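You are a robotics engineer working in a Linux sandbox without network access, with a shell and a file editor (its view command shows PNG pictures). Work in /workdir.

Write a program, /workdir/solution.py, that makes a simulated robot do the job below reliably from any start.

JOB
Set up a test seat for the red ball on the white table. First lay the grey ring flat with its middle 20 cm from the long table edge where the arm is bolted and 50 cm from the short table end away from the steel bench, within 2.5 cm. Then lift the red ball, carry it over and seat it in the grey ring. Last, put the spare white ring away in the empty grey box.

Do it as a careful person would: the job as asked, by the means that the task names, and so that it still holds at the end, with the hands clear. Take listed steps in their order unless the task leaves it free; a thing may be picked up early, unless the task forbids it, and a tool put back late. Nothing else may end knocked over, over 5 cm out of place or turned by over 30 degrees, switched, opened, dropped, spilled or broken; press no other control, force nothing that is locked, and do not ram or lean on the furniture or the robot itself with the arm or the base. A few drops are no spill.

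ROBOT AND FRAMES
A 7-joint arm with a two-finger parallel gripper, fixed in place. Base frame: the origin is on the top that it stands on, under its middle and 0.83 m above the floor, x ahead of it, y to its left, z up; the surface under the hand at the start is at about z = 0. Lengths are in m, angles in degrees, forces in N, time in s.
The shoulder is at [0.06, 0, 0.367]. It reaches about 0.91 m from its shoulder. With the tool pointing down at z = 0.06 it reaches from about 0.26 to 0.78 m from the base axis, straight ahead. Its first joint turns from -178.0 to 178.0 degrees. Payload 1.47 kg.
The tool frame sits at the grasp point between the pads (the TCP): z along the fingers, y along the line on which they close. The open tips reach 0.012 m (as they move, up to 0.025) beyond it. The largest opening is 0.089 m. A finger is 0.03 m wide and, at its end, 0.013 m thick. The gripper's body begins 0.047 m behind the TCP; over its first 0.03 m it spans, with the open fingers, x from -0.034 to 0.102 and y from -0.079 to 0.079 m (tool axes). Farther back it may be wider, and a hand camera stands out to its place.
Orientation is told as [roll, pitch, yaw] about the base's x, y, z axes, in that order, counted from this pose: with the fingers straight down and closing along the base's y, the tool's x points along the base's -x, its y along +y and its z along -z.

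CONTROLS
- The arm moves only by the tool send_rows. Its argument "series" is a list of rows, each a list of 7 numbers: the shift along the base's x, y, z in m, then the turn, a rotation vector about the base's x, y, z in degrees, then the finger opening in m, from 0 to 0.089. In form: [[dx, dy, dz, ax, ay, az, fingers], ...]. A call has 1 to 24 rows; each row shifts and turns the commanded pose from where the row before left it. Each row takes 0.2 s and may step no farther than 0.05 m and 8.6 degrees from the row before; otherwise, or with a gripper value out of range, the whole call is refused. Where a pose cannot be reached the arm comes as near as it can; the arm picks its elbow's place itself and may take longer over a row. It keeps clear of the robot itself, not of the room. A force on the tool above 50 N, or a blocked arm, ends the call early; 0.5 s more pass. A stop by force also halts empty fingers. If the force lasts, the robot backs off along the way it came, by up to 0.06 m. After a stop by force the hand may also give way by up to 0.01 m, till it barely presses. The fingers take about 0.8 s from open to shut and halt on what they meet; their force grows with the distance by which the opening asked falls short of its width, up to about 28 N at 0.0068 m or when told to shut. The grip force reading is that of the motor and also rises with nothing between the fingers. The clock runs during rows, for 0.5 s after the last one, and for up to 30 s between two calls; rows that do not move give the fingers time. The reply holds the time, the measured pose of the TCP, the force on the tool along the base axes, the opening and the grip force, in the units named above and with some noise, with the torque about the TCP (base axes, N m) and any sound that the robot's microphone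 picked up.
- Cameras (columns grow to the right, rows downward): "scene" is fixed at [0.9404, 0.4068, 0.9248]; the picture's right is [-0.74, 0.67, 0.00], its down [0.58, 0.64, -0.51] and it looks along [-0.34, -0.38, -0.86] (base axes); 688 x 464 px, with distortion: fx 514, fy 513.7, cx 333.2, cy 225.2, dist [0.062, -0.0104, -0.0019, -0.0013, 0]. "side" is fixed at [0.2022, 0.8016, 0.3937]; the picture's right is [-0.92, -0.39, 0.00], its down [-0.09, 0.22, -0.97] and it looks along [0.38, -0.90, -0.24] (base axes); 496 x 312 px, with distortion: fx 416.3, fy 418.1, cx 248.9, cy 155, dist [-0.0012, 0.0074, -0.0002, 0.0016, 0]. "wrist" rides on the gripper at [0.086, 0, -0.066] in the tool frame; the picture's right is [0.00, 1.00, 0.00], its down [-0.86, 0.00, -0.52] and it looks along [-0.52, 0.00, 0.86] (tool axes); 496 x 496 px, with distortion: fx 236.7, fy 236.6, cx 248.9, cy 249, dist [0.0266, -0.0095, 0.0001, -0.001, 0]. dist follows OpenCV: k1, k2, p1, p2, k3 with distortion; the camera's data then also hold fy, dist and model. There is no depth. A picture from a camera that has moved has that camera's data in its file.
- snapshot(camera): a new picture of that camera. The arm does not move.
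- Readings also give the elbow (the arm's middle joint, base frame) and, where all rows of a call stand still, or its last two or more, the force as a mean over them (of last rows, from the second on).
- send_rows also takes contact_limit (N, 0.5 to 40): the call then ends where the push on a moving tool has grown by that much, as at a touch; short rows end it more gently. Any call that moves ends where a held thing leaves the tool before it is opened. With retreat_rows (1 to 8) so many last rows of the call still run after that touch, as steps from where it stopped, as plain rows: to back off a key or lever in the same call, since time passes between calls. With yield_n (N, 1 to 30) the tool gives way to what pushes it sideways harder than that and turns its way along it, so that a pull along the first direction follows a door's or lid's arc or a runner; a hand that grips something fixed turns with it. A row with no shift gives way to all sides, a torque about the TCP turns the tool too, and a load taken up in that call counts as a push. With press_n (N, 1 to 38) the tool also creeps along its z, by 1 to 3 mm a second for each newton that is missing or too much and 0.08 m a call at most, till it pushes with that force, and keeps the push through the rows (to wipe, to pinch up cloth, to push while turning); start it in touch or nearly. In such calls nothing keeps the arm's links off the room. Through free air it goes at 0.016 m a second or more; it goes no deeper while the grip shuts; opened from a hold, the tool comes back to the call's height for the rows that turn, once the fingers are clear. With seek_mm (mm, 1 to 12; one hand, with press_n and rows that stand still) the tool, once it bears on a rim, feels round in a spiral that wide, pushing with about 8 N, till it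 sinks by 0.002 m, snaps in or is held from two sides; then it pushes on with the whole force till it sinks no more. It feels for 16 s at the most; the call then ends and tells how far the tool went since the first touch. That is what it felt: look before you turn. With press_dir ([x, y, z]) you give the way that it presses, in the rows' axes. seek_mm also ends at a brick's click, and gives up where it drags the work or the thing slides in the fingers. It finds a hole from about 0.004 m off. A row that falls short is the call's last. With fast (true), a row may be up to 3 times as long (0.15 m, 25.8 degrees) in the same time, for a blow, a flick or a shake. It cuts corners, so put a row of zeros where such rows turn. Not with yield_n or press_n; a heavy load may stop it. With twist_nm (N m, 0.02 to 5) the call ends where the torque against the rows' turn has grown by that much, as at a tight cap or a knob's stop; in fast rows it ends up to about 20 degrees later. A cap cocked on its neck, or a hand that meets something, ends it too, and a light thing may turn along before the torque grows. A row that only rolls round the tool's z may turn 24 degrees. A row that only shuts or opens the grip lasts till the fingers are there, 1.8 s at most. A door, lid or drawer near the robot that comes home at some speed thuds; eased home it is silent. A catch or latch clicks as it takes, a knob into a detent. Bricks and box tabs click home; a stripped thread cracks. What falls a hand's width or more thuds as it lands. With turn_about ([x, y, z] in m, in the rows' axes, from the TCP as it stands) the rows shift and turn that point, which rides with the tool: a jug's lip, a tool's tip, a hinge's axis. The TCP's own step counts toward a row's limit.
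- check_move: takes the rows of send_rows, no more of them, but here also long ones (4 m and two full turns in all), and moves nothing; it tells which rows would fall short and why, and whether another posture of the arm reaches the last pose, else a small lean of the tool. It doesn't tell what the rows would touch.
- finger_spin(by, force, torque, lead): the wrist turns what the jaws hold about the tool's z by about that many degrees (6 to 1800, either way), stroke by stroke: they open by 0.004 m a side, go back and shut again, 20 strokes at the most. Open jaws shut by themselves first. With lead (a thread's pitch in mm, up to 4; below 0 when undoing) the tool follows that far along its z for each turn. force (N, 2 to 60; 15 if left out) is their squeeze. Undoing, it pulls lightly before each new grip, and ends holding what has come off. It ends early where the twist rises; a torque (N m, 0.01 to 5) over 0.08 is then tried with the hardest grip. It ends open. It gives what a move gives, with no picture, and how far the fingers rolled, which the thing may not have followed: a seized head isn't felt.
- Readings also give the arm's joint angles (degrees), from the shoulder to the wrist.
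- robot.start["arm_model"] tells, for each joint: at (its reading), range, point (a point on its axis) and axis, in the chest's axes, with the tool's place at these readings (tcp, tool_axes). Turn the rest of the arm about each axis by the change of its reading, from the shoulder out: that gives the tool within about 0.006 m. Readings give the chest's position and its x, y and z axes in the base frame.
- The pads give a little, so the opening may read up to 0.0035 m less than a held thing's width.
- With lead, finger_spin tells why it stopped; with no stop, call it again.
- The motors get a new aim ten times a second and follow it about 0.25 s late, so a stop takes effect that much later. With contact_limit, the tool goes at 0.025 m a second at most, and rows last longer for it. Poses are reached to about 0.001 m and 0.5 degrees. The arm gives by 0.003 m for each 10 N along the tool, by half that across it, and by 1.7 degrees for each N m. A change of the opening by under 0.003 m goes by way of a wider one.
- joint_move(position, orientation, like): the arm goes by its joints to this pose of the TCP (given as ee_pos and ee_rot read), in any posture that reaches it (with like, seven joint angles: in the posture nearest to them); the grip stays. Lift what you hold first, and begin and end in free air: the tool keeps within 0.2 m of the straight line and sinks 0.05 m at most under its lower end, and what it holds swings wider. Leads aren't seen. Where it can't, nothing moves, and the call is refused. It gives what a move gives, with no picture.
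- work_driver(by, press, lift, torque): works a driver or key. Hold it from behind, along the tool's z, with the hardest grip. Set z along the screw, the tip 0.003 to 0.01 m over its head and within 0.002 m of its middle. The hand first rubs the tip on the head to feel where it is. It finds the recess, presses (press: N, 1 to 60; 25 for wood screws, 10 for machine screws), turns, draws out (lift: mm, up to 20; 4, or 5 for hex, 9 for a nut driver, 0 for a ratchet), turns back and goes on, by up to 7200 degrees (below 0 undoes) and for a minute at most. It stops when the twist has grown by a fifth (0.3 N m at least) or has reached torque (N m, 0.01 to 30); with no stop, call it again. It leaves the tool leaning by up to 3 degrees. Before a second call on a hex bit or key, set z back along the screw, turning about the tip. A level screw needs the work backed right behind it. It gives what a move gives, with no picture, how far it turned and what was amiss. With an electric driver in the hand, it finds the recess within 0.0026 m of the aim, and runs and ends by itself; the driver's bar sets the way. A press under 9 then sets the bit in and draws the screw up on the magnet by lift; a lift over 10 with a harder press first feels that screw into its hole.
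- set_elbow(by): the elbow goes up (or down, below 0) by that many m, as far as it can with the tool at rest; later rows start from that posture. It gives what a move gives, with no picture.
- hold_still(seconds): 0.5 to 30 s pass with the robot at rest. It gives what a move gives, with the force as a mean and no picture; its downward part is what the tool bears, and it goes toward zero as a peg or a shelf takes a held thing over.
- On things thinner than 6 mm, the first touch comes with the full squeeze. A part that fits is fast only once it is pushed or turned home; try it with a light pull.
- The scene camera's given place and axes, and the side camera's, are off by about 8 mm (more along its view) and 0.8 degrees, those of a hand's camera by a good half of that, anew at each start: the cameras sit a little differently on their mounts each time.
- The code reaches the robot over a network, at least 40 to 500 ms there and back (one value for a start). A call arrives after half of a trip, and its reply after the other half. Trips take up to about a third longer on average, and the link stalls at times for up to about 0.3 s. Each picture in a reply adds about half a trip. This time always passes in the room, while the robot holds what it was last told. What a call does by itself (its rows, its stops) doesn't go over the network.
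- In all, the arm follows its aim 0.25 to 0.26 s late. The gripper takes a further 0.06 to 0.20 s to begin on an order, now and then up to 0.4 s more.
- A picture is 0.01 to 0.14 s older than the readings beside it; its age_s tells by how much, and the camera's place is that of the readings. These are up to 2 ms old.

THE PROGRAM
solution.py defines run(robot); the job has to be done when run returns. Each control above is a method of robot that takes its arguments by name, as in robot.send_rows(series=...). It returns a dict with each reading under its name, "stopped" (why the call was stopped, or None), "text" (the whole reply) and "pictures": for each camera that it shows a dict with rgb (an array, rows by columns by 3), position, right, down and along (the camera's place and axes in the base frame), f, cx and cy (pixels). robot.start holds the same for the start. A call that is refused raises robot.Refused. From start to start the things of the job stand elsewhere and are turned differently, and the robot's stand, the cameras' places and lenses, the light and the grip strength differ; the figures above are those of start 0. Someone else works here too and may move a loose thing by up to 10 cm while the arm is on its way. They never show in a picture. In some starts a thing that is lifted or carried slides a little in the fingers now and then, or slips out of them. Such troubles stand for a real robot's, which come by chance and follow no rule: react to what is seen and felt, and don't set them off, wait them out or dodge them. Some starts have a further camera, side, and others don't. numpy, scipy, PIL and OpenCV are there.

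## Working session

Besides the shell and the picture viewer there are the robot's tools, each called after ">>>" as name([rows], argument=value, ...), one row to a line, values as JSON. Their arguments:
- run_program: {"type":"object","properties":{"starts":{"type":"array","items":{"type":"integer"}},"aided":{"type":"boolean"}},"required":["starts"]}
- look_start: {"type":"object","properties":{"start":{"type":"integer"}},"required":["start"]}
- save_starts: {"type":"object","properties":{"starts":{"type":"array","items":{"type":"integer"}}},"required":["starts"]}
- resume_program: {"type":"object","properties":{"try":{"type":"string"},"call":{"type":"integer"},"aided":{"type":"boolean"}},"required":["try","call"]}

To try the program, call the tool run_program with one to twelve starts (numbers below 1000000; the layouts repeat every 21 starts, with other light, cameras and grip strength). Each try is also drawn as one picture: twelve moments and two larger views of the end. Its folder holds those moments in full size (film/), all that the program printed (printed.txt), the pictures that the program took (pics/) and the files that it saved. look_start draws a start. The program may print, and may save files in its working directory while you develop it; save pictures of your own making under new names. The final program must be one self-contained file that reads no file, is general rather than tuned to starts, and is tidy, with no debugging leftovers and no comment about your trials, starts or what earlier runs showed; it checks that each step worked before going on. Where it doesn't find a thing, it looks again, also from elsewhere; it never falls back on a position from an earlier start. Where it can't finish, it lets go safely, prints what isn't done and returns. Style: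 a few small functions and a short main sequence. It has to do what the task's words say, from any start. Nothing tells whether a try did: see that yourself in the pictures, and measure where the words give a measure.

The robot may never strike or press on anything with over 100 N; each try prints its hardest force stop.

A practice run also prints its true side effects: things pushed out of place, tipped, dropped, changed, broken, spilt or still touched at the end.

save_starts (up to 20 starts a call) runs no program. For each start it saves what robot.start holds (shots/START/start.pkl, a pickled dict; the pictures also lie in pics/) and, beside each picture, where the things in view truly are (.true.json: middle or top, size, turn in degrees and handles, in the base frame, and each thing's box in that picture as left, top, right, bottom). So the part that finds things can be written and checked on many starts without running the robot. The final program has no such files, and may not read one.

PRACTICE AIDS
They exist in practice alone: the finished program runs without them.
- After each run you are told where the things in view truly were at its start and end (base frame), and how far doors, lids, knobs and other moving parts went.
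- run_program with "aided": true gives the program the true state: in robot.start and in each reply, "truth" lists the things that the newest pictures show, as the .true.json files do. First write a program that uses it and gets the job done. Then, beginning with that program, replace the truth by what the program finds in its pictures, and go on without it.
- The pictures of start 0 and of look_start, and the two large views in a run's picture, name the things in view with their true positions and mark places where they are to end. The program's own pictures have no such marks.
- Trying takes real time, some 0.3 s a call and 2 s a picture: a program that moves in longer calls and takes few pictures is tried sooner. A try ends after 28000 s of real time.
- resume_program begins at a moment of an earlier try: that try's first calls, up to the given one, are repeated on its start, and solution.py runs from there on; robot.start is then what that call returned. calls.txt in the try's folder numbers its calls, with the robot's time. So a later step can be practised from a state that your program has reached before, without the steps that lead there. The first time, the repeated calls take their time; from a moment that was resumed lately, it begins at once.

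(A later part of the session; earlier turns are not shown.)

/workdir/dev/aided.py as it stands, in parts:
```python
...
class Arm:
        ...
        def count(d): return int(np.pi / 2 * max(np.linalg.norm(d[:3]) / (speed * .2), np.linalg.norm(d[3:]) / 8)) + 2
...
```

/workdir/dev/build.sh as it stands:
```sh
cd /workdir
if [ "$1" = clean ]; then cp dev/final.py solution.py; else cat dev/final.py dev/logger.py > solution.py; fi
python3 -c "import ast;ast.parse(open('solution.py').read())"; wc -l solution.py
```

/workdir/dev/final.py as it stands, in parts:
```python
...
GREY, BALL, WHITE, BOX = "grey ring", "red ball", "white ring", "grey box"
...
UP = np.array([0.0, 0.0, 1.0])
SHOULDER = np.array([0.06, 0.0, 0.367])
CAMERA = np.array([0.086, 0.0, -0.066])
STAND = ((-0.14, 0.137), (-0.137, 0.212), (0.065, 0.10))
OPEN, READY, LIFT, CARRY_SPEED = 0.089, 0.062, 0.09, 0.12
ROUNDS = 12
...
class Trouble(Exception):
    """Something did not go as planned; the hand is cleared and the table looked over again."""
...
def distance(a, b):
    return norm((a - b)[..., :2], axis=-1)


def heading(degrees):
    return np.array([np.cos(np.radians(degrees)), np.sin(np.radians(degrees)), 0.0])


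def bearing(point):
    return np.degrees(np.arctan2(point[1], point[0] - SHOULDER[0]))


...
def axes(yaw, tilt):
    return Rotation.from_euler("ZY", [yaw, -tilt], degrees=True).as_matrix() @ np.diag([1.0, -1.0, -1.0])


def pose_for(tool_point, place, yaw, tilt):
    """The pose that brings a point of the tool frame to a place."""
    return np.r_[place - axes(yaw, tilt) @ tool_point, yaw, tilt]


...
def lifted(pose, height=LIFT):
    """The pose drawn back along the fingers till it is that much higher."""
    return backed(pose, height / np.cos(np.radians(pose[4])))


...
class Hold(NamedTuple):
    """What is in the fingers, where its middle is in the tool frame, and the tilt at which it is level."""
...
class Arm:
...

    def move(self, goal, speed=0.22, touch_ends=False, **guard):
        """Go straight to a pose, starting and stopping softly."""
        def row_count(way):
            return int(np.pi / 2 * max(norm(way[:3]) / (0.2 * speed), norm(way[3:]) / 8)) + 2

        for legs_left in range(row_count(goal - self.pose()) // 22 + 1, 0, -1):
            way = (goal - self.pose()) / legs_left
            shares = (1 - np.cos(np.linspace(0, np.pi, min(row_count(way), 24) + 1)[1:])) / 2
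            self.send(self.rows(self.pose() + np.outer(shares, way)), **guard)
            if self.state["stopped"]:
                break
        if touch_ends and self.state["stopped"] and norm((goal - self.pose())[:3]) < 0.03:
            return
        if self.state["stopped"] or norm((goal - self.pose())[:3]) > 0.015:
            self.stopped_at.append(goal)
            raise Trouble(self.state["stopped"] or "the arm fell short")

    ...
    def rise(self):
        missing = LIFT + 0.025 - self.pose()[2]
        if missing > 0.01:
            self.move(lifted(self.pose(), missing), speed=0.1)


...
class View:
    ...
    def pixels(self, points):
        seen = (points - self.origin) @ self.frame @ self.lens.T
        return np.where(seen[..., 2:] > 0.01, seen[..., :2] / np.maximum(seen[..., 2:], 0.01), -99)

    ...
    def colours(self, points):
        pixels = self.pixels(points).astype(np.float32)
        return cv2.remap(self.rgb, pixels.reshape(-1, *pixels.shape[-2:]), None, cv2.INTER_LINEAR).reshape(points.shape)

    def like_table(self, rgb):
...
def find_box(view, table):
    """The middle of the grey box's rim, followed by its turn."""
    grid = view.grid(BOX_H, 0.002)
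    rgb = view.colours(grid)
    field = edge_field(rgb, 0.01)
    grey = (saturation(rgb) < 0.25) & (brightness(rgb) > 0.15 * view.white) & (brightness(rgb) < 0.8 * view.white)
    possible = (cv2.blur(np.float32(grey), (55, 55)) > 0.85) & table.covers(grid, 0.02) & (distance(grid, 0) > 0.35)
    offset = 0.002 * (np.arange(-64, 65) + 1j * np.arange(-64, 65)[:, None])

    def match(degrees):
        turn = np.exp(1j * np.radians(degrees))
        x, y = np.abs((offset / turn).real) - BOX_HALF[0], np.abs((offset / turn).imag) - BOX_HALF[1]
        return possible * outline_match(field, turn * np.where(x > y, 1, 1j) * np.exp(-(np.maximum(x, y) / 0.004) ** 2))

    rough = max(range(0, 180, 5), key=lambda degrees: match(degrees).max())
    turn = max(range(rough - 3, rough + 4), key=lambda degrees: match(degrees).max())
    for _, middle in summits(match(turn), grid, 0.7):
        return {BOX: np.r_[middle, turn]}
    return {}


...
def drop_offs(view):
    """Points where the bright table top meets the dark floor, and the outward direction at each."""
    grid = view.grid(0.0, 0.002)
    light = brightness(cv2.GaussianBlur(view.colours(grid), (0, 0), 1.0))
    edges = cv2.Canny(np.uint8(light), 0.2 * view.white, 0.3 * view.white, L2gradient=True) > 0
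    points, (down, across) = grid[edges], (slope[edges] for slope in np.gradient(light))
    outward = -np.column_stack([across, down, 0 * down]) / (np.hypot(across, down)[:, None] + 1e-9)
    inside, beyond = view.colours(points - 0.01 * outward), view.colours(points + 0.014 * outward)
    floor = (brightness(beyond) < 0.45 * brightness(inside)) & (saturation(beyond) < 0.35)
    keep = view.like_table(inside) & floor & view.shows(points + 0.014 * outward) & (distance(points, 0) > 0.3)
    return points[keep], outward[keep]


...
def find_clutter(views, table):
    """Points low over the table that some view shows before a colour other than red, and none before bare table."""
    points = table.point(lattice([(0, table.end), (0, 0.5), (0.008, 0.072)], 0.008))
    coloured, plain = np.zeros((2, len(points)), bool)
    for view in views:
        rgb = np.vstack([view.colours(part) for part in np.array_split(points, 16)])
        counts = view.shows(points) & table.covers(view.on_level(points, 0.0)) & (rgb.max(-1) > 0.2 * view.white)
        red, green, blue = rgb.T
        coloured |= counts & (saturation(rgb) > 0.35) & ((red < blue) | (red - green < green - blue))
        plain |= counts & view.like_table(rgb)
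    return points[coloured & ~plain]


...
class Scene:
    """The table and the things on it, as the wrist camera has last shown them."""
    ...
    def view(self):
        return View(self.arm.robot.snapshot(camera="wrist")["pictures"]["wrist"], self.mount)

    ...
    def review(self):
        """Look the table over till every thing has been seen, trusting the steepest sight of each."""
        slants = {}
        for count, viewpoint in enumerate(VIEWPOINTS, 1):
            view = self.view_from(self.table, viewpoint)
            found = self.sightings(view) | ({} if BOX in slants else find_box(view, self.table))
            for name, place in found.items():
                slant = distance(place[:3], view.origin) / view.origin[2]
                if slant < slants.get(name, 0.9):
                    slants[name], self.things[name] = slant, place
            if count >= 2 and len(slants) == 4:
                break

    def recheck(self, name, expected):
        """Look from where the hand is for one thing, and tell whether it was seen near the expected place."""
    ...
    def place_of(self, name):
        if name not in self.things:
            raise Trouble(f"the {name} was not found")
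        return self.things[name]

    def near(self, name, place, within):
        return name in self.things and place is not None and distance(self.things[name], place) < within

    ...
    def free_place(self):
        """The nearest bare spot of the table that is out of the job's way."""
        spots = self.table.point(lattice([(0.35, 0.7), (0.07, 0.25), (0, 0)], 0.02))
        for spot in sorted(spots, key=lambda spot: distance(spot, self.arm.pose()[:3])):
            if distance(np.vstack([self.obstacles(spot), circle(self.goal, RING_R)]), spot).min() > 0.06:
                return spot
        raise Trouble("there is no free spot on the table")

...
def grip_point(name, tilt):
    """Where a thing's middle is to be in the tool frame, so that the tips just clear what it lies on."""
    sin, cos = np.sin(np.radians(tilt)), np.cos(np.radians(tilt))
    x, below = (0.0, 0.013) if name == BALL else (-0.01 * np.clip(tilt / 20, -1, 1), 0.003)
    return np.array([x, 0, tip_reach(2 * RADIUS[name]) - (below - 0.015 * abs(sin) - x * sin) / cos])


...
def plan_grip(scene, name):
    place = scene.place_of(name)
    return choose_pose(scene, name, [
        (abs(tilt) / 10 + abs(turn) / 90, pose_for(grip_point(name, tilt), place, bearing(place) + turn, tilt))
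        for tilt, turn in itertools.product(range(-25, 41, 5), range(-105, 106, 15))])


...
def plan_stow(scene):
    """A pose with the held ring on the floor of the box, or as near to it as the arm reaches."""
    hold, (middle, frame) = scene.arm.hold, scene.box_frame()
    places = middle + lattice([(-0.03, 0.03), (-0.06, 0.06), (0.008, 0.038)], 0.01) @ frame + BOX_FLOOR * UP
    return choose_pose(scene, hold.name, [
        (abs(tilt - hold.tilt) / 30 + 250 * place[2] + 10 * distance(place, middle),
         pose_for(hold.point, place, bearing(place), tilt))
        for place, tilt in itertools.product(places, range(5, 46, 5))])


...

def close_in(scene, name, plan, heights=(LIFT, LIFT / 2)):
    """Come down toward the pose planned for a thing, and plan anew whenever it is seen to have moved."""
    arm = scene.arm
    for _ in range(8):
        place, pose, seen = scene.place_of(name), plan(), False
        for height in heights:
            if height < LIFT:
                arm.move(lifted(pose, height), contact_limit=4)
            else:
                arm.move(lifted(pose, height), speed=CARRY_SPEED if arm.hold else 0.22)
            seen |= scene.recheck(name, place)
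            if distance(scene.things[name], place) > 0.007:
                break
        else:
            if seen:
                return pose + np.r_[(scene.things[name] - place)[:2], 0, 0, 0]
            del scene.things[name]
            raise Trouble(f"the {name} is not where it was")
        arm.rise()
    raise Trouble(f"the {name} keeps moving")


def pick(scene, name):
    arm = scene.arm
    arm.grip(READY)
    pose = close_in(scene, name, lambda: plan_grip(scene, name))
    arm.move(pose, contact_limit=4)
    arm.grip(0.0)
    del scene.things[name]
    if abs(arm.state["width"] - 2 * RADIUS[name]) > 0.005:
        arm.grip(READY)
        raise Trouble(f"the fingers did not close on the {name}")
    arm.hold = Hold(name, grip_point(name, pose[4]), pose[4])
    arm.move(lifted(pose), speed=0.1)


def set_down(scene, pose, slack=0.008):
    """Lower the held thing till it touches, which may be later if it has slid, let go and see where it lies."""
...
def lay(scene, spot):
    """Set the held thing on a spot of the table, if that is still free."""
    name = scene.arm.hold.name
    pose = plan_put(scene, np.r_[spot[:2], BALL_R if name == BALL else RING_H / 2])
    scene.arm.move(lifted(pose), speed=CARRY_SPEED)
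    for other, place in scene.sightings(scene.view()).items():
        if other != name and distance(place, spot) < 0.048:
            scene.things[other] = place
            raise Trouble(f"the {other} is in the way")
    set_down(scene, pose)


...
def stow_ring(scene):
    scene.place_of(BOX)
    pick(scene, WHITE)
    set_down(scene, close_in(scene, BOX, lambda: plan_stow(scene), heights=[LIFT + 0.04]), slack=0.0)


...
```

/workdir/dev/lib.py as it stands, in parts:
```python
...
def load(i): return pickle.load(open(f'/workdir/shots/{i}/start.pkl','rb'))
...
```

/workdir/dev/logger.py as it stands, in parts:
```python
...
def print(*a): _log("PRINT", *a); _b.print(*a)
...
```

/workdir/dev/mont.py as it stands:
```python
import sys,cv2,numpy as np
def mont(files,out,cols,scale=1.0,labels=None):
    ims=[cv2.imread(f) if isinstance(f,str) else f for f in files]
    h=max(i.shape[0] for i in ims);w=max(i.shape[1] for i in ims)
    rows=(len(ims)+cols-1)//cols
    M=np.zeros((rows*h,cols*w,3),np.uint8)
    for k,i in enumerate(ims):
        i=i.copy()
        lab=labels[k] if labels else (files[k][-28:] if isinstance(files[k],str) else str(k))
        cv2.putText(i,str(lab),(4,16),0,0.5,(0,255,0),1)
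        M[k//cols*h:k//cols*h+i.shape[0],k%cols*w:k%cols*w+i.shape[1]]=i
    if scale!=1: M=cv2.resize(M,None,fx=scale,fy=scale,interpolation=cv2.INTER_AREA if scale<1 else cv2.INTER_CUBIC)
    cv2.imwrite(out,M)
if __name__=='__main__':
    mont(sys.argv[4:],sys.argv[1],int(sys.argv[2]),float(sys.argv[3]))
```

```bash
cd /workdir; ls runs/009_start46/pics/*wrist.png | tail -24 | tr '\n' ' '; python3 - <<'E'
import glob,json,sys
sys.path.insert(0,'dev')
from mont import mont
fs=sorted(glob.glob('runs/009_start46/pics/*wrist.png'))
mont(fs[-19:-15],'dev/m0.png',4,0.8)
print([round(json.load(open(d+'/pics/000_wrist.json'))['f']) for d in sorted(glob.glob('runs/00[79]*'))])
E
```

```text
runs/009_start46/pics/075_wrist.png runs/009_start46/pics/081_wrist.png runs/009_start46/pics/085_wrist.png runs/009_start46/pics/087_wrist.png runs/009_start46/pics/092_wrist.png runs/009_start46/pics/094_wrist.png runs/009_start46/pics/103_wrist.png runs/009_start46/pics/107_wrist.png runs/009_start46/pics/111_wrist.png runs/009_start46/pics/115_wrist.png runs/009_start46/pics/118_wrist.png runs/009_start46/pics/122_wrist.png runs/009_start46/pics/125_wrist.png runs/009_start46/pics/129_wrist.png runs/009_start46/pics/132_wrist.png runs/009_start46/pics/138_wrist.png runs/009_start46/pics/141_wrist.png runs/009_start46/pics/144_wrist.png runs/009_start46/pics/148_wrist.png runs/009_start46/pics/150_wrist.png runs/009_start46/pics/157_wrist.png runs/009_start46/pics/163_wrist.png runs/009_start46/pics/166_wrist.png runs/009_start46/pics/169_wrist.png [237, 237, 237, 237, 237, 237, 237, 237, 237, 237, 237, 237, 237, 237, 237, 237, 237, 237, 237, 237, 237, 237, 237, 237]
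```

View /workdir/dev/m0.png

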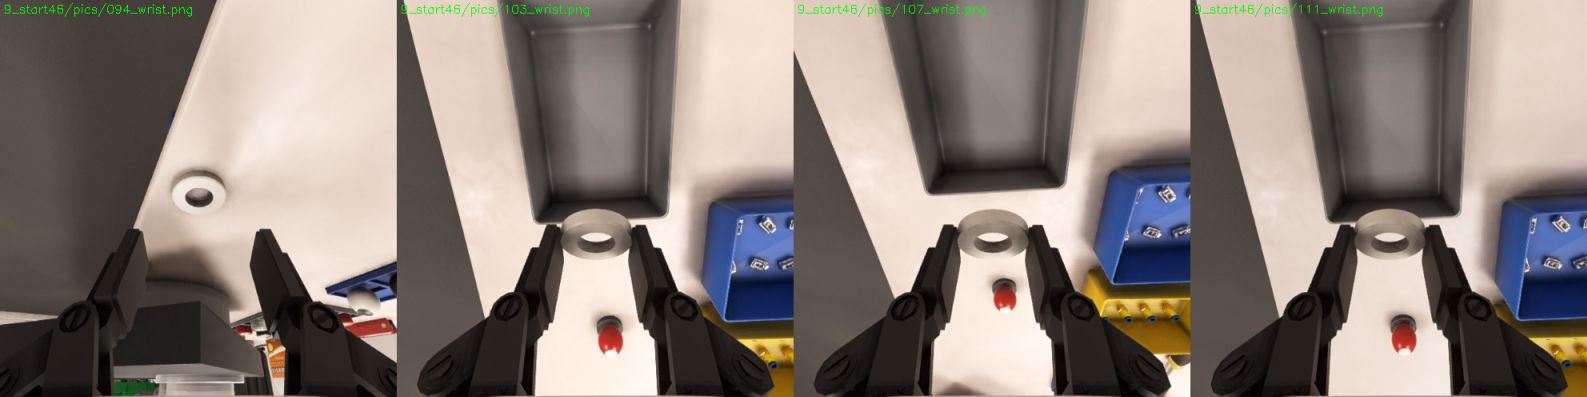

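```bash
cd /workdir/dev; python3 - <<'E'
from lib import *
from scipy.spatial.transform import Rotation
np.set_printoptions(suppress=True,precision=4,linewidth=200)
for i in range(0,40,3):
    s=load(i); p=s['pictures']['wrist']
    R=Rotation.from_euler('xyz',s['ee_rot'],degrees=True).as_matrix()@np.diag([-1.,1,-1])
    print(i,p['rgb'].shape,round(p['f'],1),round(p['cx']),round(p['cy']),(np.array(p['position'])-s['ee_pos'])@R,np.array(p['along'])@R,np.array(p['dist'])[:2],s['ee_pos'],s['width'])
E
```

```text
0 (496, 496, 3) 236.7 249 249 [ 0.0877 -0.0005 -0.0659] [-0.5169  0.0002  0.856 ] [ 0.0266 -0.0095] [0.4516, -0.1319, 0.3247] 0.0889
3 (496, 496, 3) 236.7 249 249 [ 0.0876  0.001  -0.0656] [-0.5183  0.0002  0.8552] [ 0.0266 -0.0095] [-0.0085, -0.5225, 0.3493] 0.0887
6 (496, 496, 3) 236.7 249 249 [ 0.0876  0.     -0.0658] [-0.5161 -0.0006  0.8566] [ 0.0266 -0.0095] [0.4563, 0.0773, 0.2966] 0.0888
9 (496, 496, 3) 236.7 249 249 [ 0.0858 -0.0012 -0.0658] [-0.5165 -0.0006  0.8563] [ 0.0266 -0.0095] [0.3393, -0.3097, 0.3102] 0.089
12 (496, 496, 3) 236.7 249 249 [ 0.0858  0.0015 -0.0658] [-0.5157  0.0003  0.8568] [ 0.0266 -0.0095] [0.4622, -0.1145, 0.2721] 0.0886
15 (496, 496, 3) 236.7 249 249 [ 0.0863 -0.0014 -0.0657] [-0.5166 -0.0002  0.8563] [ 0.0266 -0.0095] [0.2547, 0.3526, 0.276] 0.0887
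18 (496, 496, 3) 236.7 249 249 [ 0.0874 -0.0009 -0.066 ] [-0.5176  0.0006  0.8556] [ 0.0266 -0.0095] [0.4511, -0.1049, 0.3721] 0.0891
21 (496, 496, 3) 236.7 249 249 [ 0.086  -0.0016 -0.0657] [-0.5184 -0.0008  0.8552] [ 0.0266 -0.0095] [0.4519, 0.101, 0.3362] 0.089
24 (496, 496, 3) 236.7 249 249 [ 0.0874 -0.0016 -0.0655] [-0.5179 -0.0014  0.8555] [ 0.0266 -0.0095] [0.4352, -0.2057, 0.3618] 0.0888
27 (496, 496, 3) 236.7 249 249 [ 0.0877 -0.0003 -0.0656] [-0.5178  0.0023  0.8555] [ 0.0266 -0.0095] [0.4601, 0.0511, 0.2964] 0.0886
30 (496, 496, 3) 236.7 249 249 [ 0.0856  0.0012 -0.0656] [-0.517  -0.0005  0.856 ] [ 0.0266 -0.0095] [0.4569, -0.1834, 0.2968] 0.0886
33 (496, 496, 3) 236.7 249 249 [ 0.0867  0.0016 -0.0657] [-0.5172 -0.0006  0.8559] [ 0.0266 -0.0095] [0.3711, 0.1549, 0.3737] 0.0887
36 (496, 496, 3) 236.7 249 249 [ 0.0851  0.0011 -0.0655] [-0.5177 -0.0009  0.8556] [ 0.0266 -0.0095] [0.3825, 0.1493, 0.3418] 0.0889
39 (496, 496, 3) 236.7 249 249 [ 0.0859  0.0014 -0.0656] [-0.5173  0.0034  0.8558] [ 0.0266 -0.0095] [0.4379, 0.1412, 0.35] 0.0887
```

```bash
cd /workdir; python3 - <<'E'
s=open('dev/final.py').read()
def rep(a,b):
    global s
    assert s.count(a)==1,a
    s=s.replace(a,b)
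rep('''    return Rotation.from_euler("ZY", [yaw, -tilt], degrees=True).as_matrix() @ np.diag([1.0, -1.0, -1.0])
''','''    """The tool's axes as columns."""
    (cos, sin, _), outward = heading(tilt), heading(yaw)
    return np.column_stack([cos * outward + sin * UP, heading(yaw - 90), sin * outward - cos * UP])
''')
rep('''        pixels = self.pixels(points).astype(np.float32)
        return cv2.remap(self.rgb, pixels.reshape(-1, *pixels.shape[-2:]), None, cv2.INTER_LINEAR).reshape(points.shape)
''','''        pixels = np.float32(self.pixels(points)).reshape(-1, 2)
        sheet = np.resize(pixels, (len(pixels) // 512 + 1, 512, 2))
        return cv2.remap(self.rgb, sheet, None, cv2.INTER_LINEAR).reshape(-1, 3)[:len(pixels)].reshape(points.shape)
''')
rep('''np.vstack([view.colours(part) for part in np.array_split(points, 16)])''','view.colours(points)')
rep('(0.008, 0.038)','(0.008, 0.058)')
rep('''def close_in(scene, name, plan, heights=(LIFT, LIFT / 2)):
    """Come down toward the pose planned for a thing, and plan anew whenever it is seen to have moved."""
    arm = scene.arm
    for _ in range(8):
        place, pose, seen = scene.place_of(name), plan(), False
        for height in heights:
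            if height < LIFT:
                arm.move(lifted(pose, height), contact_limit=4)
            else:
                arm.move(lifted(pose, height), speed=CARRY_SPEED if arm.hold else 0.22)
            seen |= scene.recheck(name, place)
''','''def close_in(scene, name, plan):
    """Come down toward the pose planned for a thing, and plan anew whenever it is seen to have moved."""
    arm = scene.arm
    for _ in range(8):
        place, pose, seen = scene.place_of(name), plan(), False
        for height, guard in ((LIFT, {}), (LIFT / 2, {"contact_limit": 4})):
            arm.move(lifted(pose, height), **guard)
            seen |= scene.recheck(name, place)
''')
rep('''def pick(scene, name):''','''def face_box(scene):
    """Carry the load to where the camera has the whole box in sight, till the box is seen to stand still."""
    for _ in range(6):
        rim = scene.place_of(BOX)[:3]
        camera = rim - 0.14 * heading(bearing(rim)) + 0.18 * UP
        scene.arm.move(pose_for(CAMERA, camera, bearing(rim), 45))
        if not scene.recheck(BOX, rim):
            raise Trouble(f"the {BOX} is not where it was")
        if scene.near(BOX, rim, 0.01):
            return
    raise Trouble(f"the {BOX} keeps moving")


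def pick(scene, name):''')
rep('''    set_down(scene, close_in(scene, BOX, lambda: plan_stow(scene), heights=[LIFT + 0.04]), slack=0.0)
''','''    face_box(scene)
    pose = plan_stow(scene)
    scene.arm.move(lifted(pose))
    set_down(scene, pose, slack=0.0)
''')
rep('''    return norm((a - b)[..., :2], axis=-1)''','''    """The distance as seen from above."""
    return norm(a[..., :2] - b[..., :2], axis=-1)''')
s=s.replace('distance(grid, 0) > 0.35','distance(grid, SHOULDER) > 0.35').replace('distance(points, 0) > 0.3','norm(points, axis=1) > 0.3')
rep('distance(place[:3], view.origin)','distance(place, view.origin)')
rep('distance(spot, self.arm.pose()[:3])','distance(spot, self.arm.pose())')
rep('''    def move(self, goal, speed=0.22, touch_ends=False, **guard):
        """Go straight to a pose, starting and stopping softly."""
        def row_count(way):
            return int(np.pi / 2 * max(norm(way[:3]) / (0.2 * speed), norm(way[3:]) / 8)) + 2
''','''    def move(self, goal, touch_ends=False, **guard):
        """Go straight to a pose, starting and stopping softly, and slowly with a load or near the table."""
        longest = 0.024 if self.hold or self.pose()[2] < LIFT else 0.044

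        def row_count(way):
            return int(np.pi / 2 * max(norm(way[:3]) / longest, norm(way[3:]) / 8)) + 2
''')
s=s.replace(', speed=0.1)',')').replace(', speed=CARRY_SPEED)',')')
rep('OPEN, READY, LIFT, CARRY_SPEED = 0.089, 0.062, 0.09, 0.12','OPEN, READY, LIFT = 0.089, 0.062, 0.09')
open('dev/final.py','w').write(s)
E
grep -n "speed\|SPEED" dev/final.py; cd dev; python3 - <<'E'
from final import *
for y,t in[(0,0),(30,20),(-100,-25)]:
    assert np.allclose(axes(y,t),Rotation.from_euler("ZY", [y, -t], degrees=True).as_matrix() @ np.diag([1.0, -1.0, -1.0]))
# offline reach map near the stand, and release options for far boxes
import time
class A: 
    hold=None; stopped_at=[]
    def reaches(s,*a): return True
sc=Scene(A()); sc.clutter=np.zeros((0,3))
for y in np.arange(.36,-.30,-.03):
    row=''
    for x in np.arange(.0,.34,.02):
        sc.things={WHITE:np.array([x,y,.004])}
        if x<.137 and -.137<y<.212: row+='   #'; continue
        try: row+=f'{plan_grip(sc,WHITE)[4]:4.0f}'
        except Trouble: row+='   .'
    print(f'{y:5.2f}',row)
for ht in(-25,0,25):
  sc.arm.hold=Hold(WHITE,grip_point(WHITE,ht),ht)
  for r in(.80,.84,.865,.89,.92):
    out=''
    for turn in(0,45,90):
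        sc.things={BOX:np.array([r+.06,0,.06,turn])}; t=time.time()
        try: p=plan_stow(sc); c=p[:3]+axes(*p[3:])@sc.arm.hold.point; out+=f' | h{c[2]:.3f} t{p[4]:.0f} {time.time()-t:.1f}s'
        except Trouble: out+=' | none'
    print(ht,r,out)
E
```

```text
 0.36    0   0   0   0   0   0   0   0   0   0   0   0   0   0   0   0   0
 0.33    0   0   0   0   0   0   0   0   0   0   0   0   0   0   0   0   0
 0.30    0   0   0   0   0   0   0   0   0   0   0   0   0   0   0   0   0
 0.27  -10 -10 -10 -10 -10 -10 -10 -10 -10  -5   0   0   0   0   0   0   0
 0.24  -25 -25 -25 -25 -25 -25 -25 -25 -15 -15  -5   0   0   0   0   0   0
 0.21    #   #   #   #   #   #   #  40 -25 -15 -10  -5  -5   0   0   0   0
 0.18    #   #   #   #   #   #   #  40 -25 -15 -15 -10  -5  -5   0   0   0
 0.15    #   #   #   #   #   #   #  40 -25 -25 -15 -15 -10 -10  -5   0   0
 0.12    #   #   #   #   #   #   #   . -25 -25 -20 -15 -15 -10  -5  -5   0
 0.09    #   #   #   #   #   #   #   . -25 -25 -25 -20 -15 -15 -10  -5  -5
 0.06    #   #   #   #   #   #   #   . -25 -25 -25 -25 -20 -15 -10 -10  -5
 0.03    #   #   #   #   #   #   #   . -25 -25 -25 -25 -20 -15 -10 -10  -5
-0.00    #   #   #   #   #   #   #   . -25 -25 -25 -25 -20 -15 -15 -10  -5
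-0.03    #   #   #   #   #   #   #   . -25 -25 -25 -25 -20 -15 -10 -10  -5
-0.06    #   #   #   #   #   #   #   . -25 -25 -25 -25 -20 -15 -10 -10  -5
-0.09    #   #   #   #   #   #   #   . -25 -25 -25 -20 -15 -15 -10  -5  -5
-0.12    #   #   #   #   #   #   #   . -25 -25 -20 -15 -15 -10  -5  -5   0
-0.15    . -25   . -25   . -25 -25 -25 -25 -20 -15 -15 -10 -10  -5   0   0
-0.18  -20 -20 -20 -20 -20 -20 -20 -20 -15 -15 -10 -10  -5  -5   0   0   0
-0.21  -15 -15 -15 -15 -15 -15 -15 -10 -10 -10  -5  -5  -5   0   0   0   0
-0.24  -10 -10 -10 -10 -10 -10 -10  -5  -5  -5  -5   0   0   0   0   0   0
-0.27   -5  -5  -5  -5  -5  -5  -5   0   0   0   0   0   0   0   0   0   0
-25 0.8  | h0.012 t25 10.3s | h0.022 t25 10.0s | h0.012 t5 9.4s
-25 0.84  | h0.032 t30 6.7s | h0.042 t35 7.0s | h0.032 t20 6.2s
-25 0.865  | h0.052 t40 4.2s | h0.052 t40 4.4s | h0.032 t30 5.0s
-25 0.89  | h0.062 t40 3.2s | h0.062 t45 3.6s | h0.052 t40 4.0s
-25 0.92  | none | none | h0.062 t40 2.8s
0 0.8  | h0.012 t25 9.2s | h0.022 t20 7.9s | h0.012 t20 7.0s
0 0.84  | h0.042 t35 5.4s | h0.042 t35 4.8s | h0.012 t25 4.8s
0 0.865  | h0.052 t45 3.3s | h0.052 t45 2.8s | h0.022 t35 3.1s
0 0.89  | h0.062 t45 2.2s | h0.062 t40 2.6s | h0.052 t40 3.4s
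0 0.92  | none | none | h0.062 t45 2.3s
25 0.8  | h0.012 t25 7.7s | h0.012 t25 8.8s | h0.012 t25 9.0s
25 0.84  | h0.032 t45 5.8s | h0.032 t30 6.1s | h0.012 t25 6.5s
25 0.865  | h0.052 t45 4.4s | h0.042 t40 4.8s | h0.032 t40 5.2s
25 0.89  | none | h0.052 t45 4.0s | h0.052 t45 4.1s
25 0.92  | none | h0.062 t45 3.6s | none
```

```bash
cd /workdir && ls && ls runs && cat dev/build.sh && cat dev/logger.py && wc -l dev/final.py
```

```text
dev
pics
runs
shots
solution.py
start0
003_start9
004_start0
005_start0
005_start14
006_start0
006_start2
006_start8
006_start9
007_start22
007_start24
007_start25
007_start26
007_start27
007_start28
007_start31
007_start32
007_start33
007_start35
007_start38
007_start39
008_start42
008_start43
009_start44
009_start45
009_start46
009_start47
009_start48
009_start49
009_start50
009_start51
009_start52
009_start53
009_start54
009_start55
cd /workdir
if [ "$1" = clean ]; then cp dev/final.py solution.py; else cat dev/final.py dev/logger.py > solution.py; fi
python3 -c "import ast;ast.parse(open('solution.py').read())"; wc -l solution.py


# ======== development logger
import time as _time, traceback as _tb, builtins as _b
np.set_printoptions(suppress=True, linewidth=200, precision=4)
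_LOG = open("log.txt", "w")
def _log(*a): _b.print(*a, file=_LOG, flush=True)
def print(*a): _log("PRINT", *a); _b.print(*a)
def _wrap(owner, name, tell):
    f = getattr(owner, name) if owner else globals()[name]
    def g(*a, **k):
        t = _time.process_time(); r = None
        try:
            r = f(*a, **k); return r
        finally:
            _log(name.upper(), tell(r, *a, **k), f"cpu {_time.process_time() - t:.1f}")
    setattr(owner, name, g) if owner else globals().__setitem__(name, g)
_wrap(Arm, "move", lambda r, s, goal, *a, **k: f"t{s.state['clock']} {goal.round(3)} err {((s.pose() - goal) * [1e3, 1e3, 1e3, 1, 1]).round(1)} {k} {str(s.state['stopped'])[:50]} F{s.state['force']} w{s.state['width']} J{np.round(s.state['joint angles']).astype(int)} {[l for l in s.state['text'].splitlines() if 'hear' in l]}")
_wrap(Arm, "unwind", lambda r, s, goal: f"t{s.state['clock']} J{np.round(s.state['joint angles']).astype(int)} err {((s.pose() - goal) * [1e3, 1e3, 1e3, 1, 1]).round(1)}")
_wrap(Arm, "grip", lambda r, s, w: f"{w} w{s.state['width']} f{s.state['gripper_force']}")
_wrap(Scene, "survey", lambda r, s: f"mount {s.mount} goal {s.goal} table {s.table and (s.table.foot, s.table.frame[0], s.table.end)}")
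_wrap(Scene, "review", lambda r, s: f"{s.things}")
_wrap(Scene, "recheck", lambda r, s, n, e: f"{n} {r} {s.things.get(n)}")
_wrap(None, "find_rings", lambda r, v: r)
_wrap(None, "choose_pose", lambda r, s, n, o: f"{n} {r} " + (f"stretch {stretch(r):.3f} room {clearance(s.obstacles(r[:3], n), r, hand_blocks(n, s.arm.hold)):.3f}" if r is not None else ""))
751 dev/final.py
```

```bash
cd /workdir && sed -n 1,380p dev/final.py
```

```text
"""Lay the grey ring at its place, seat the red ball in it and put the white ring in the grey box.

Everything is measured with the wrist camera. A pose is (x, y, z, yaw, tilt): at tilt 0 the fingers
point down, yaw is the direction in which the camera stands out, and a tilt swings the fingers that way.
"""
import contextlib
import itertools
from typing import NamedTuple

import cv2
import numpy as np
from numpy.linalg import norm
from scipy import ndimage, optimize
from scipy.spatial.transform import Rotation

# The job and the sizes of its things
GREY, BALL, WHITE, BOX = "grey ring", "red ball", "white ring", "grey box"
FROM_EDGE, FROM_END = 0.20, 0.50
RING_R, HOLE_R, RING_H, BALL_R, SEATED_Z = 0.021, 0.0105, 0.008, 0.019, 0.024
BOX_HALF, BOX_H, BOX_FLOOR = np.array([0.07, 0.10]), 0.06, 0.004
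RADIUS = {GREY: RING_R, BALL: BALL_R, WHITE: RING_R}

# The robot, and how it is moved
UP = np.array([0.0, 0.0, 1.0])
SHOULDER = np.array([0.06, 0.0, 0.367])
CAMERA = np.array([0.086, 0.0, -0.066])
STAND = ((-0.14, 0.137), (-0.137, 0.212), (0.065, 0.10))
OPEN, READY, LIFT = 0.089, 0.062, 0.09
ROUNDS = 12

# Places for the camera: along the table, in from its long edge, height, yaw from the table's, tilt
VIEWPOINTS = [(0.80, 0.16, 0.42, 0, 31), (0.45, 0.16, 0.42, 0, 20), (0.50, 0.00, 0.30, 70, 10),
              (0.50, 0.30, 0.30, -70, 10), (0.38, 0.12, 0.28, 0, 0), (0.62, 0.14, 0.28, 0, 20),
              (0.85, 0.16, 0.33, 0, 40), (0.60, 0.36, 0.45, 0, 25)]


class Trouble(Exception):
    """Something did not go as planned; the hand is cleared and the table looked over again."""


# ---------------------------------------------------------------- geometry

def distance(a, b):
    """The distance as seen from above."""
    return norm(a[..., :2] - b[..., :2], axis=-1)


def heading(degrees):
    return np.array([np.cos(np.radians(degrees)), np.sin(np.radians(degrees)), 0.0])


def bearing(point):
    return np.degrees(np.arctan2(point[1], point[0] - SHOULDER[0]))


def circle(centre, radius):
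    return centre + radius * np.array([heading(degrees) for degrees in range(0, 360, 10)])


def lattice(spans, step):
    lines = [np.linspace(low, high, round((high - low) / step) + 1) for low, high in spans]
    return np.stack(np.meshgrid(*lines), -1).reshape(-1, len(spans))


def faces(spans, step, count=3):
    """Points on those faces of a block that are square to its first so many axes."""
    points = lattice(spans, step)
    return points[np.isclose(points[:, :count, None], np.array(spans)[:count]).any((1, 2))]


def axes(yaw, tilt):
    """The tool's axes as columns."""
    (cos, sin, _), outward = heading(tilt), heading(yaw)
    return np.column_stack([cos * outward + sin * UP, heading(yaw - 90), sin * outward - cos * UP])


def pose_for(tool_point, place, yaw, tilt):
    """The pose that brings a point of the tool frame to a place."""
    return np.r_[place - axes(yaw, tilt) @ tool_point, yaw, tilt]


def backed(pose, length):
    return np.r_[pose[:3] - length * axes(*pose[3:])[:, 2], pose[3:]]


def lifted(pose, height=LIFT):
    """The pose drawn back along the fingers till it is that much higher."""
    return backed(pose, height / np.cos(np.radians(pose[4])))


# ---------------------------------------------------------------- the arm

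class Hold(NamedTuple):
    """What is in the fingers, where its middle is in the tool frame, and the tilt at which it is level."""
    name: str
    point: np.ndarray
    tilt: float


class Arm:
    def __init__(self, robot):
        self.robot, self.state = robot, robot.start
        self.opening, self.hold, self.stopped_at = OPEN, None, []

    def frame(self):
        return Rotation.from_euler("xyz", self.state["ee_rot"], degrees=True).as_matrix() @ np.diag([-1.0, 1.0, -1.0])

    def pose(self):
        frame, outward = self.frame(), bearing(self.state["ee_pos"])
        yaw, tilt = np.degrees([np.arctan2(frame[0, 1], -frame[1, 1]), np.arcsin(frame[2, 0])])
        return np.r_[self.state["ee_pos"], outward + (yaw - outward + 180) % 360 - 180, tilt]

    def rows(self, poses):
        """The rows that lead from the measured pose through these."""
        shifts = np.diff([self.pose(), *poses], axis=0)[:, :3]
        frames = Rotation.from_matrix([self.frame(), *(axes(*pose[3:]) for pose in poses)])
        turns = (frames[1:] * frames[:-1].inv()).as_rotvec(degrees=True)
        return np.c_[shifts, turns, np.full(len(poses), self.opening)].tolist()

    def reaches(self, *poses):
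        return "would fall short" not in self.robot.check_move(series=self.rows(poses))

    def send(self, series, **guard):
        self.state = self.robot.send_rows(series=series, **guard)
        if self.hold and self.state["width"] < 0.025:
            name, self.hold = self.hold.name, None
            raise Trouble(f"the {name} slipped out of the fingers")

    def move(self, goal, touch_ends=False, **guard):
        """Go straight to a pose, starting and stopping softly, and slowly with a load or near the table."""
        longest = 0.024 if self.hold or self.pose()[2] < LIFT else 0.044

        def row_count(way):
            return int(np.pi / 2 * max(norm(way[:3]) / longest, norm(way[3:]) / 8)) + 2

        for legs_left in range(row_count(goal - self.pose()) // 22 + 1, 0, -1):
            way = (goal - self.pose()) / legs_left
            shares = (1 - np.cos(np.linspace(0, np.pi, min(row_count(way), 24) + 1)[1:])) / 2
            self.send(self.rows(self.pose() + np.outer(shares, way)), **guard)
            if self.state["stopped"]:
                break
        if touch_ends and self.state["stopped"] and norm((goal - self.pose())[:3]) < 0.03:
            return
        if self.state["stopped"] or norm((goal - self.pose())[:3]) > 0.015:
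            self.stopped_at.append(goal)
            raise Trouble(self.state["stopped"] or "the arm fell short")

    def unwind(self, pose):
        """Take up a pose in free air with the elbow straight up, from where it drifts in straight moves."""
        turn = Rotation.from_matrix(axes(*pose[3:]) @ np.diag([-1.0, 1.0, -1.0])).as_euler("xyz", degrees=True)
        with contextlib.suppress(self.robot.Refused):
            self.state = self.robot.joint_move(position=pose[:3].tolist(), orientation=turn.tolist(),
                                               like=[float(bearing(pose)), -30, 0, 140, 0, 41, 0])

    def grip(self, opening):
        if opening != self.opening:
            self.opening = opening
            self.send([[0, 0, 0, 0, 0, 0, opening]])

    def let_go(self):
        opening, self.hold = 2 * RADIUS[self.hold.name] + 0.014, None
        self.grip(opening)

    def rise(self):
        missing = LIFT + 0.025 - self.pose()[2]
        if missing > 0.01:
            self.move(lifted(self.pose(), missing))


# ---------------------------------------------------------------- pictures

class View:
    """An undistorted picture, with the camera's pose corrected for the error of its mount."""

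    def __init__(self, picture, mount):
        self.lens = np.array([[picture["f"], 0, picture["cx"]],
                              [0, picture.get("fy", picture["f"]), picture["cy"]], [0, 0, 1]])
        distortion = np.array(picture.get("dist", np.zeros(5)), float)
        self.rgb = cv2.undistort(np.ascontiguousarray(picture["rgb"]), self.lens, distortion).astype(np.float32)
        self.white = np.percentile(brightness(self.rgb)[saturation(self.rgb) < 0.3], 85)
        self.told = np.array(picture["position"]), np.column_stack([picture[k] for k in ("right", "down", "along")])
        self.remount(mount)

    def remount(self, mount):
        origin, frame = self.told
        self.origin = origin + frame @ mount[:3]
        self.frame = frame @ Rotation.from_rotvec(mount[3:]).as_matrix()

    def pixels(self, points):
        seen = (points - self.origin) @ self.frame @ self.lens.T
        return np.where(seen[..., 2:] > 0.01, seen[..., :2] / np.maximum(seen[..., 2:], 0.01), -99)

    def rays(self, pixels):
        rays = np.insert(np.asarray(pixels, float), 2, 1, axis=-1) @ np.linalg.inv(self.lens).T @ self.frame.T
        return rays / norm(rays, axis=-1, keepdims=True)

    def on_level(self, points, z):
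        """Where the lines of sight through these points meet the height z."""
        sight = points - self.origin
        return self.origin + sight * (z - self.origin[2]) / np.minimum(sight[..., 2:], -1e-3)

    def shows(self, points):
        """Which points are in the picture and not behind the open hand."""
        pixels = self.pixels(points)
        across, down = np.moveaxis((pixels - self.lens[:2, 2]) / self.lens[0, 0], -1, 0)
        inside = np.all((pixels > 5) & (pixels < np.subtract(self.rgb.shape[1::-1], 5)), axis=-1)
        return inside & ((down < 0.17) | ((down < 0.75) & (np.abs(across) < 0.33)))

    def colours(self, points):
        pixels = np.float32(self.pixels(points)).reshape(-1, 2)
        sheet = np.resize(pixels, (len(pixels) // 512 + 1, 512, 2))
        return cv2.remap(self.rgb, sheet, None, cv2.INTER_LINEAR).reshape(-1, 3)[:len(pixels)].reshape(points.shape)

    def like_table(self, rgb):
        return (brightness(rgb) > 0.55 * self.white) & (saturation(rgb) < 0.35)

    def grid(self, z, step):
        """Points at the height z that the picture may show, in rows (y) and columns (x)."""
        half = min(1.4 * self.origin[2], 0.5)
        x, y = np.meshgrid(*[np.arange(-half, half, step)] * 2)
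        return self.on_level(self.origin + self.frame[:, 2], z) + np.stack([x, y, 0 * x], -1)


def brightness(rgb):
    return rgb.mean(-1)


def saturation(rgb):
    return np.ptp(rgb, axis=-1) / (rgb.max(-1) + 10)


def edge_field(rgb, faintest):
    """Edges of either sign and any contrast, as complex numbers with twice the edge's angle."""
    down, across = np.gradient(cv2.GaussianBlur(np.log(brightness(rgb) + 20), (0, 0), 0.8))
    slope = across + 1j * down
    return slope ** 2 / (cv2.GaussianBlur(np.abs(slope) ** 2, (0, 0), 2.5) + faintest ** 2)


def outline_match(field, normals):
    """How well the edges fit an outline, given as an image of its normals, at each place."""
    kernel = normals ** 2 / np.sum(np.abs(normals) ** 2)
    return sum(cv2.filter2D(np.float32(part(field)), -1, np.float32(part(kernel)), borderType=cv2.BORDER_CONSTANT)
               for part in (np.real, np.imag))


def summits(score, grid, least):
    """The peaks of a score, highest first, each with its place finer than the grid."""
    def offset(before, top, after):
        return 0.5 * (before - after) / min(before - 2 * top + after, -1e-9) * norm(grid[0, 1] - grid[0, 0])

    peaks = np.argwhere(((score == ndimage.maximum_filter(score, 21)) & (score > least))[1:-1, 1:-1]) + 1
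    for row, col in sorted(peaks, key=lambda peak: -score[tuple(peak)]):
        finer = [offset(*score[row, col - 1:col + 2]), offset(*score[row - 1:row + 2, col]), 0]
        yield score[row, col], grid[row, col] + finer


def find_rings(view):
    """The middles of the grey and the white ring, if they lie flat in sight."""
    grid = view.grid(RING_H, 0.001)
    field = edge_field(view.colours(grid), 0.004)
    offset = np.arange(-25, 26) + 1j * np.arange(-25, 26)[:, None]
    score = np.mean([outline_match(field, np.exp(1j * np.angle(offset) - (np.abs(offset) - 1000 * radius) ** 2 / 3))
                     for radius in (RING_R, HOLE_R)], axis=0)
    found = {}
    for fit, top in summits(score, grid, 0.65):
        hole, face, around = (view.colours(circle(top, radius)) for radius in (0.006, 0.016, 0.032))
        dim, shade, bright = np.percentile(brightness(face), [10, 50, 90])
        if dim < 0.55 * bright or np.median(saturation(face)) > 0.2 or np.mean(saturation(around) > 0.35) > 0.4:
            continue
        ground, on_table = np.median(brightness(around)), np.mean(view.like_table(around)) > 0.5
        if shade > 0.88 * ground and shade > 1.12 * np.median(brightness(hole)) and (on_table or fit > 1.15):
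            found.setdefault(WHITE, top - UP * RING_H / 2)
        elif 0.35 * ground < shade < 0.9 * ground and on_table:
            found.setdefault(GREY, top - UP * RING_H / 2)
    return found


def find_ball(view, least_free=0.55):
    """The middle of a round red patch of the ball's size, with at least that share of bare table round it."""
    red, green, blue = np.moveaxis(cv2.GaussianBlur(view.rgb, (0, 0), 0.7), -1, 0)
    mask = np.uint8(red > 1.5 * np.maximum(green, blue) + 8)
    found = {}
    for contour in cv2.findContours(mask, cv2.RETR_EXTERNAL, cv2.CHAIN_APPROX_NONE)[0]:
        hull = cv2.convexHull(contour)[:, 0]
        if len(hull) < 8:
            continue
        rays = view.rays(hull)
        axis = np.linalg.lstsq(rays, np.ones(len(rays)), rcond=None)[0]
        angles = np.arccos(np.clip(rays @ axis / norm(axis), -1, 1))
        by_size = view.origin + axis / norm(axis) * BALL_R / np.sin(angles.mean())
        place = view.on_level(by_size, BALL_R)
        outline = circle(0, BALL_R) @ np.linalg.svd(axis[None])[2][[1, 2, 0]]
        whole = cv2.contourArea(hull) > 0.7 * cv2.contourArea(np.float32(view.pixels(by_size + outline)))
        on_table = norm(place - by_size) < 0.2 * norm(place - view.origin)
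        free = np.mean(view.like_table(view.colours(by_size + 1.4 * outline)))
        if angles.std() < 0.06 * angles.mean() and whole and on_table and free > least_free:
            found, least_free = {BALL: place}, free
    return found


def find_box(view, table):
    """The middle of the grey box's rim, followed by its turn."""
    grid = view.grid(BOX_H, 0.002)
    rgb = view.colours(grid)
    field = edge_field(rgb, 0.01)
    grey = (saturation(rgb) < 0.25) & (brightness(rgb) > 0.15 * view.white) & (brightness(rgb) < 0.8 * view.white)
    possible = (cv2.blur(np.float32(grey), (55, 55)) > 0.85) & table.covers(grid, 0.02) & (distance(grid, SHOULDER) > 0.35)
    offset = 0.002 * (np.arange(-64, 65) + 1j * np.arange(-64, 65)[:, None])

    def match(degrees):
        turn = np.exp(1j * np.radians(degrees))
        x, y = np.abs((offset / turn).real) - BOX_HALF[0], np.abs((offset / turn).imag) - BOX_HALF[1]
        return possible * outline_match(field, turn * np.where(x > y, 1, 1j) * np.exp(-(np.maximum(x, y) / 0.004) ** 2))

    rough = max(range(0, 180, 5), key=lambda degrees: match(degrees).max())
    turn = max(range(rough - 3, rough + 4), key=lambda degrees: match(degrees).max())
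    for _, middle in summits(match(turn), grid, 0.7):
        return {BOX: np.r_[middle, turn]}
    return {}


def calibrate(views):
    """The error of the camera's mount that makes all views agree on where the things lie."""
    sightings = [(name, view, view.pixels(place), place[2])
                 for view in views for name, place in (find_rings(view) | find_ball(view)).items()]

    def misfit(mount):
        errors = [mount / np.repeat([0.004, 0.008], 3)]
        for view in views:
            view.remount(mount)
        for thing in sorted({name for name, *_ in sightings}):
            places = [view.on_level(view.origin + view.rays(pixel), z) for name, view, pixel, z in sightings
                      if name == thing]
            errors += [(a - b)[:2] / (0.001 * len(places) ** 0.5) for a, b in itertools.combinations(places, 2)]
        return np.concatenate(errors)

    mount = np.zeros(6)
    for scale in (3, 1):
        mount = optimize.least_squares(misfit, mount, loss="cauchy", f_scale=scale, x_scale=0.005).x
    for view in views:
        view.remount(mount)
    return mount


# ---------------------------------------------------------------- the table

class Table(NamedTuple):
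    """Measures run from the foot, on the long edge beside the arm: along that edge, inward and up."""
    foot: np.ndarray
    frame: np.ndarray
    end: float

    def point(self, measures):
        return self.foot + np.asarray(measures) @ self.frame

    def covers(self, points, margin=0.0):
        along, inward, _ = np.moveaxis((points - self.foot) @ self.frame.T, -1, 0)
        return (inward > margin) & (along < self.end - margin)


def drop_offs(view):
    """Points where the bright table top meets the dark floor, and the outward direction at each."""
    grid = view.grid(0.0, 0.002)
    light = brightness(cv2.GaussianBlur(view.colours(grid), (0, 0), 1.0))
    edges = cv2.Canny(np.uint8(light), 0.2 * view.white, 0.3 * view.white, L2gradient=True) > 0
    points, (down, across) = grid[edges], (slope[edges] for slope in np.gradient(light))
    outward = -np.column_stack([across, down, 0 * down]) / (np.hypot(across, down)[:, None] + 1e-9)
    inside, beyond = view.colours(points - 0.01 * outward), view.colours(points + 0.014 * outward)
    floor = (brightness(beyond) < 0.45 * brightness(inside)) & (saturation(beyond) < 0.35)
    keep = view.like_table(inside) & floor & view.shows(points + 0.014 * outward) & (norm(points, axis=1) > 0.3)
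    return points[keep], outward[keep]


def best_line(points, outward, normal, nearest, farthest):
    """The points of the best supported edge that faces along the normal, within a range from the base."""
    offsets, facing = points @ normal, outward @ normal > 0.97
    counts, bins = np.histogram(offsets[facing], np.arange(nearest, farthest, 0.004))
    offset = bins[np.convolve(counts, [1, 1, 1], "same").argmax()] + 0.002
    return points[facing & (np.abs(offsets - offset) < 0.008)]
```

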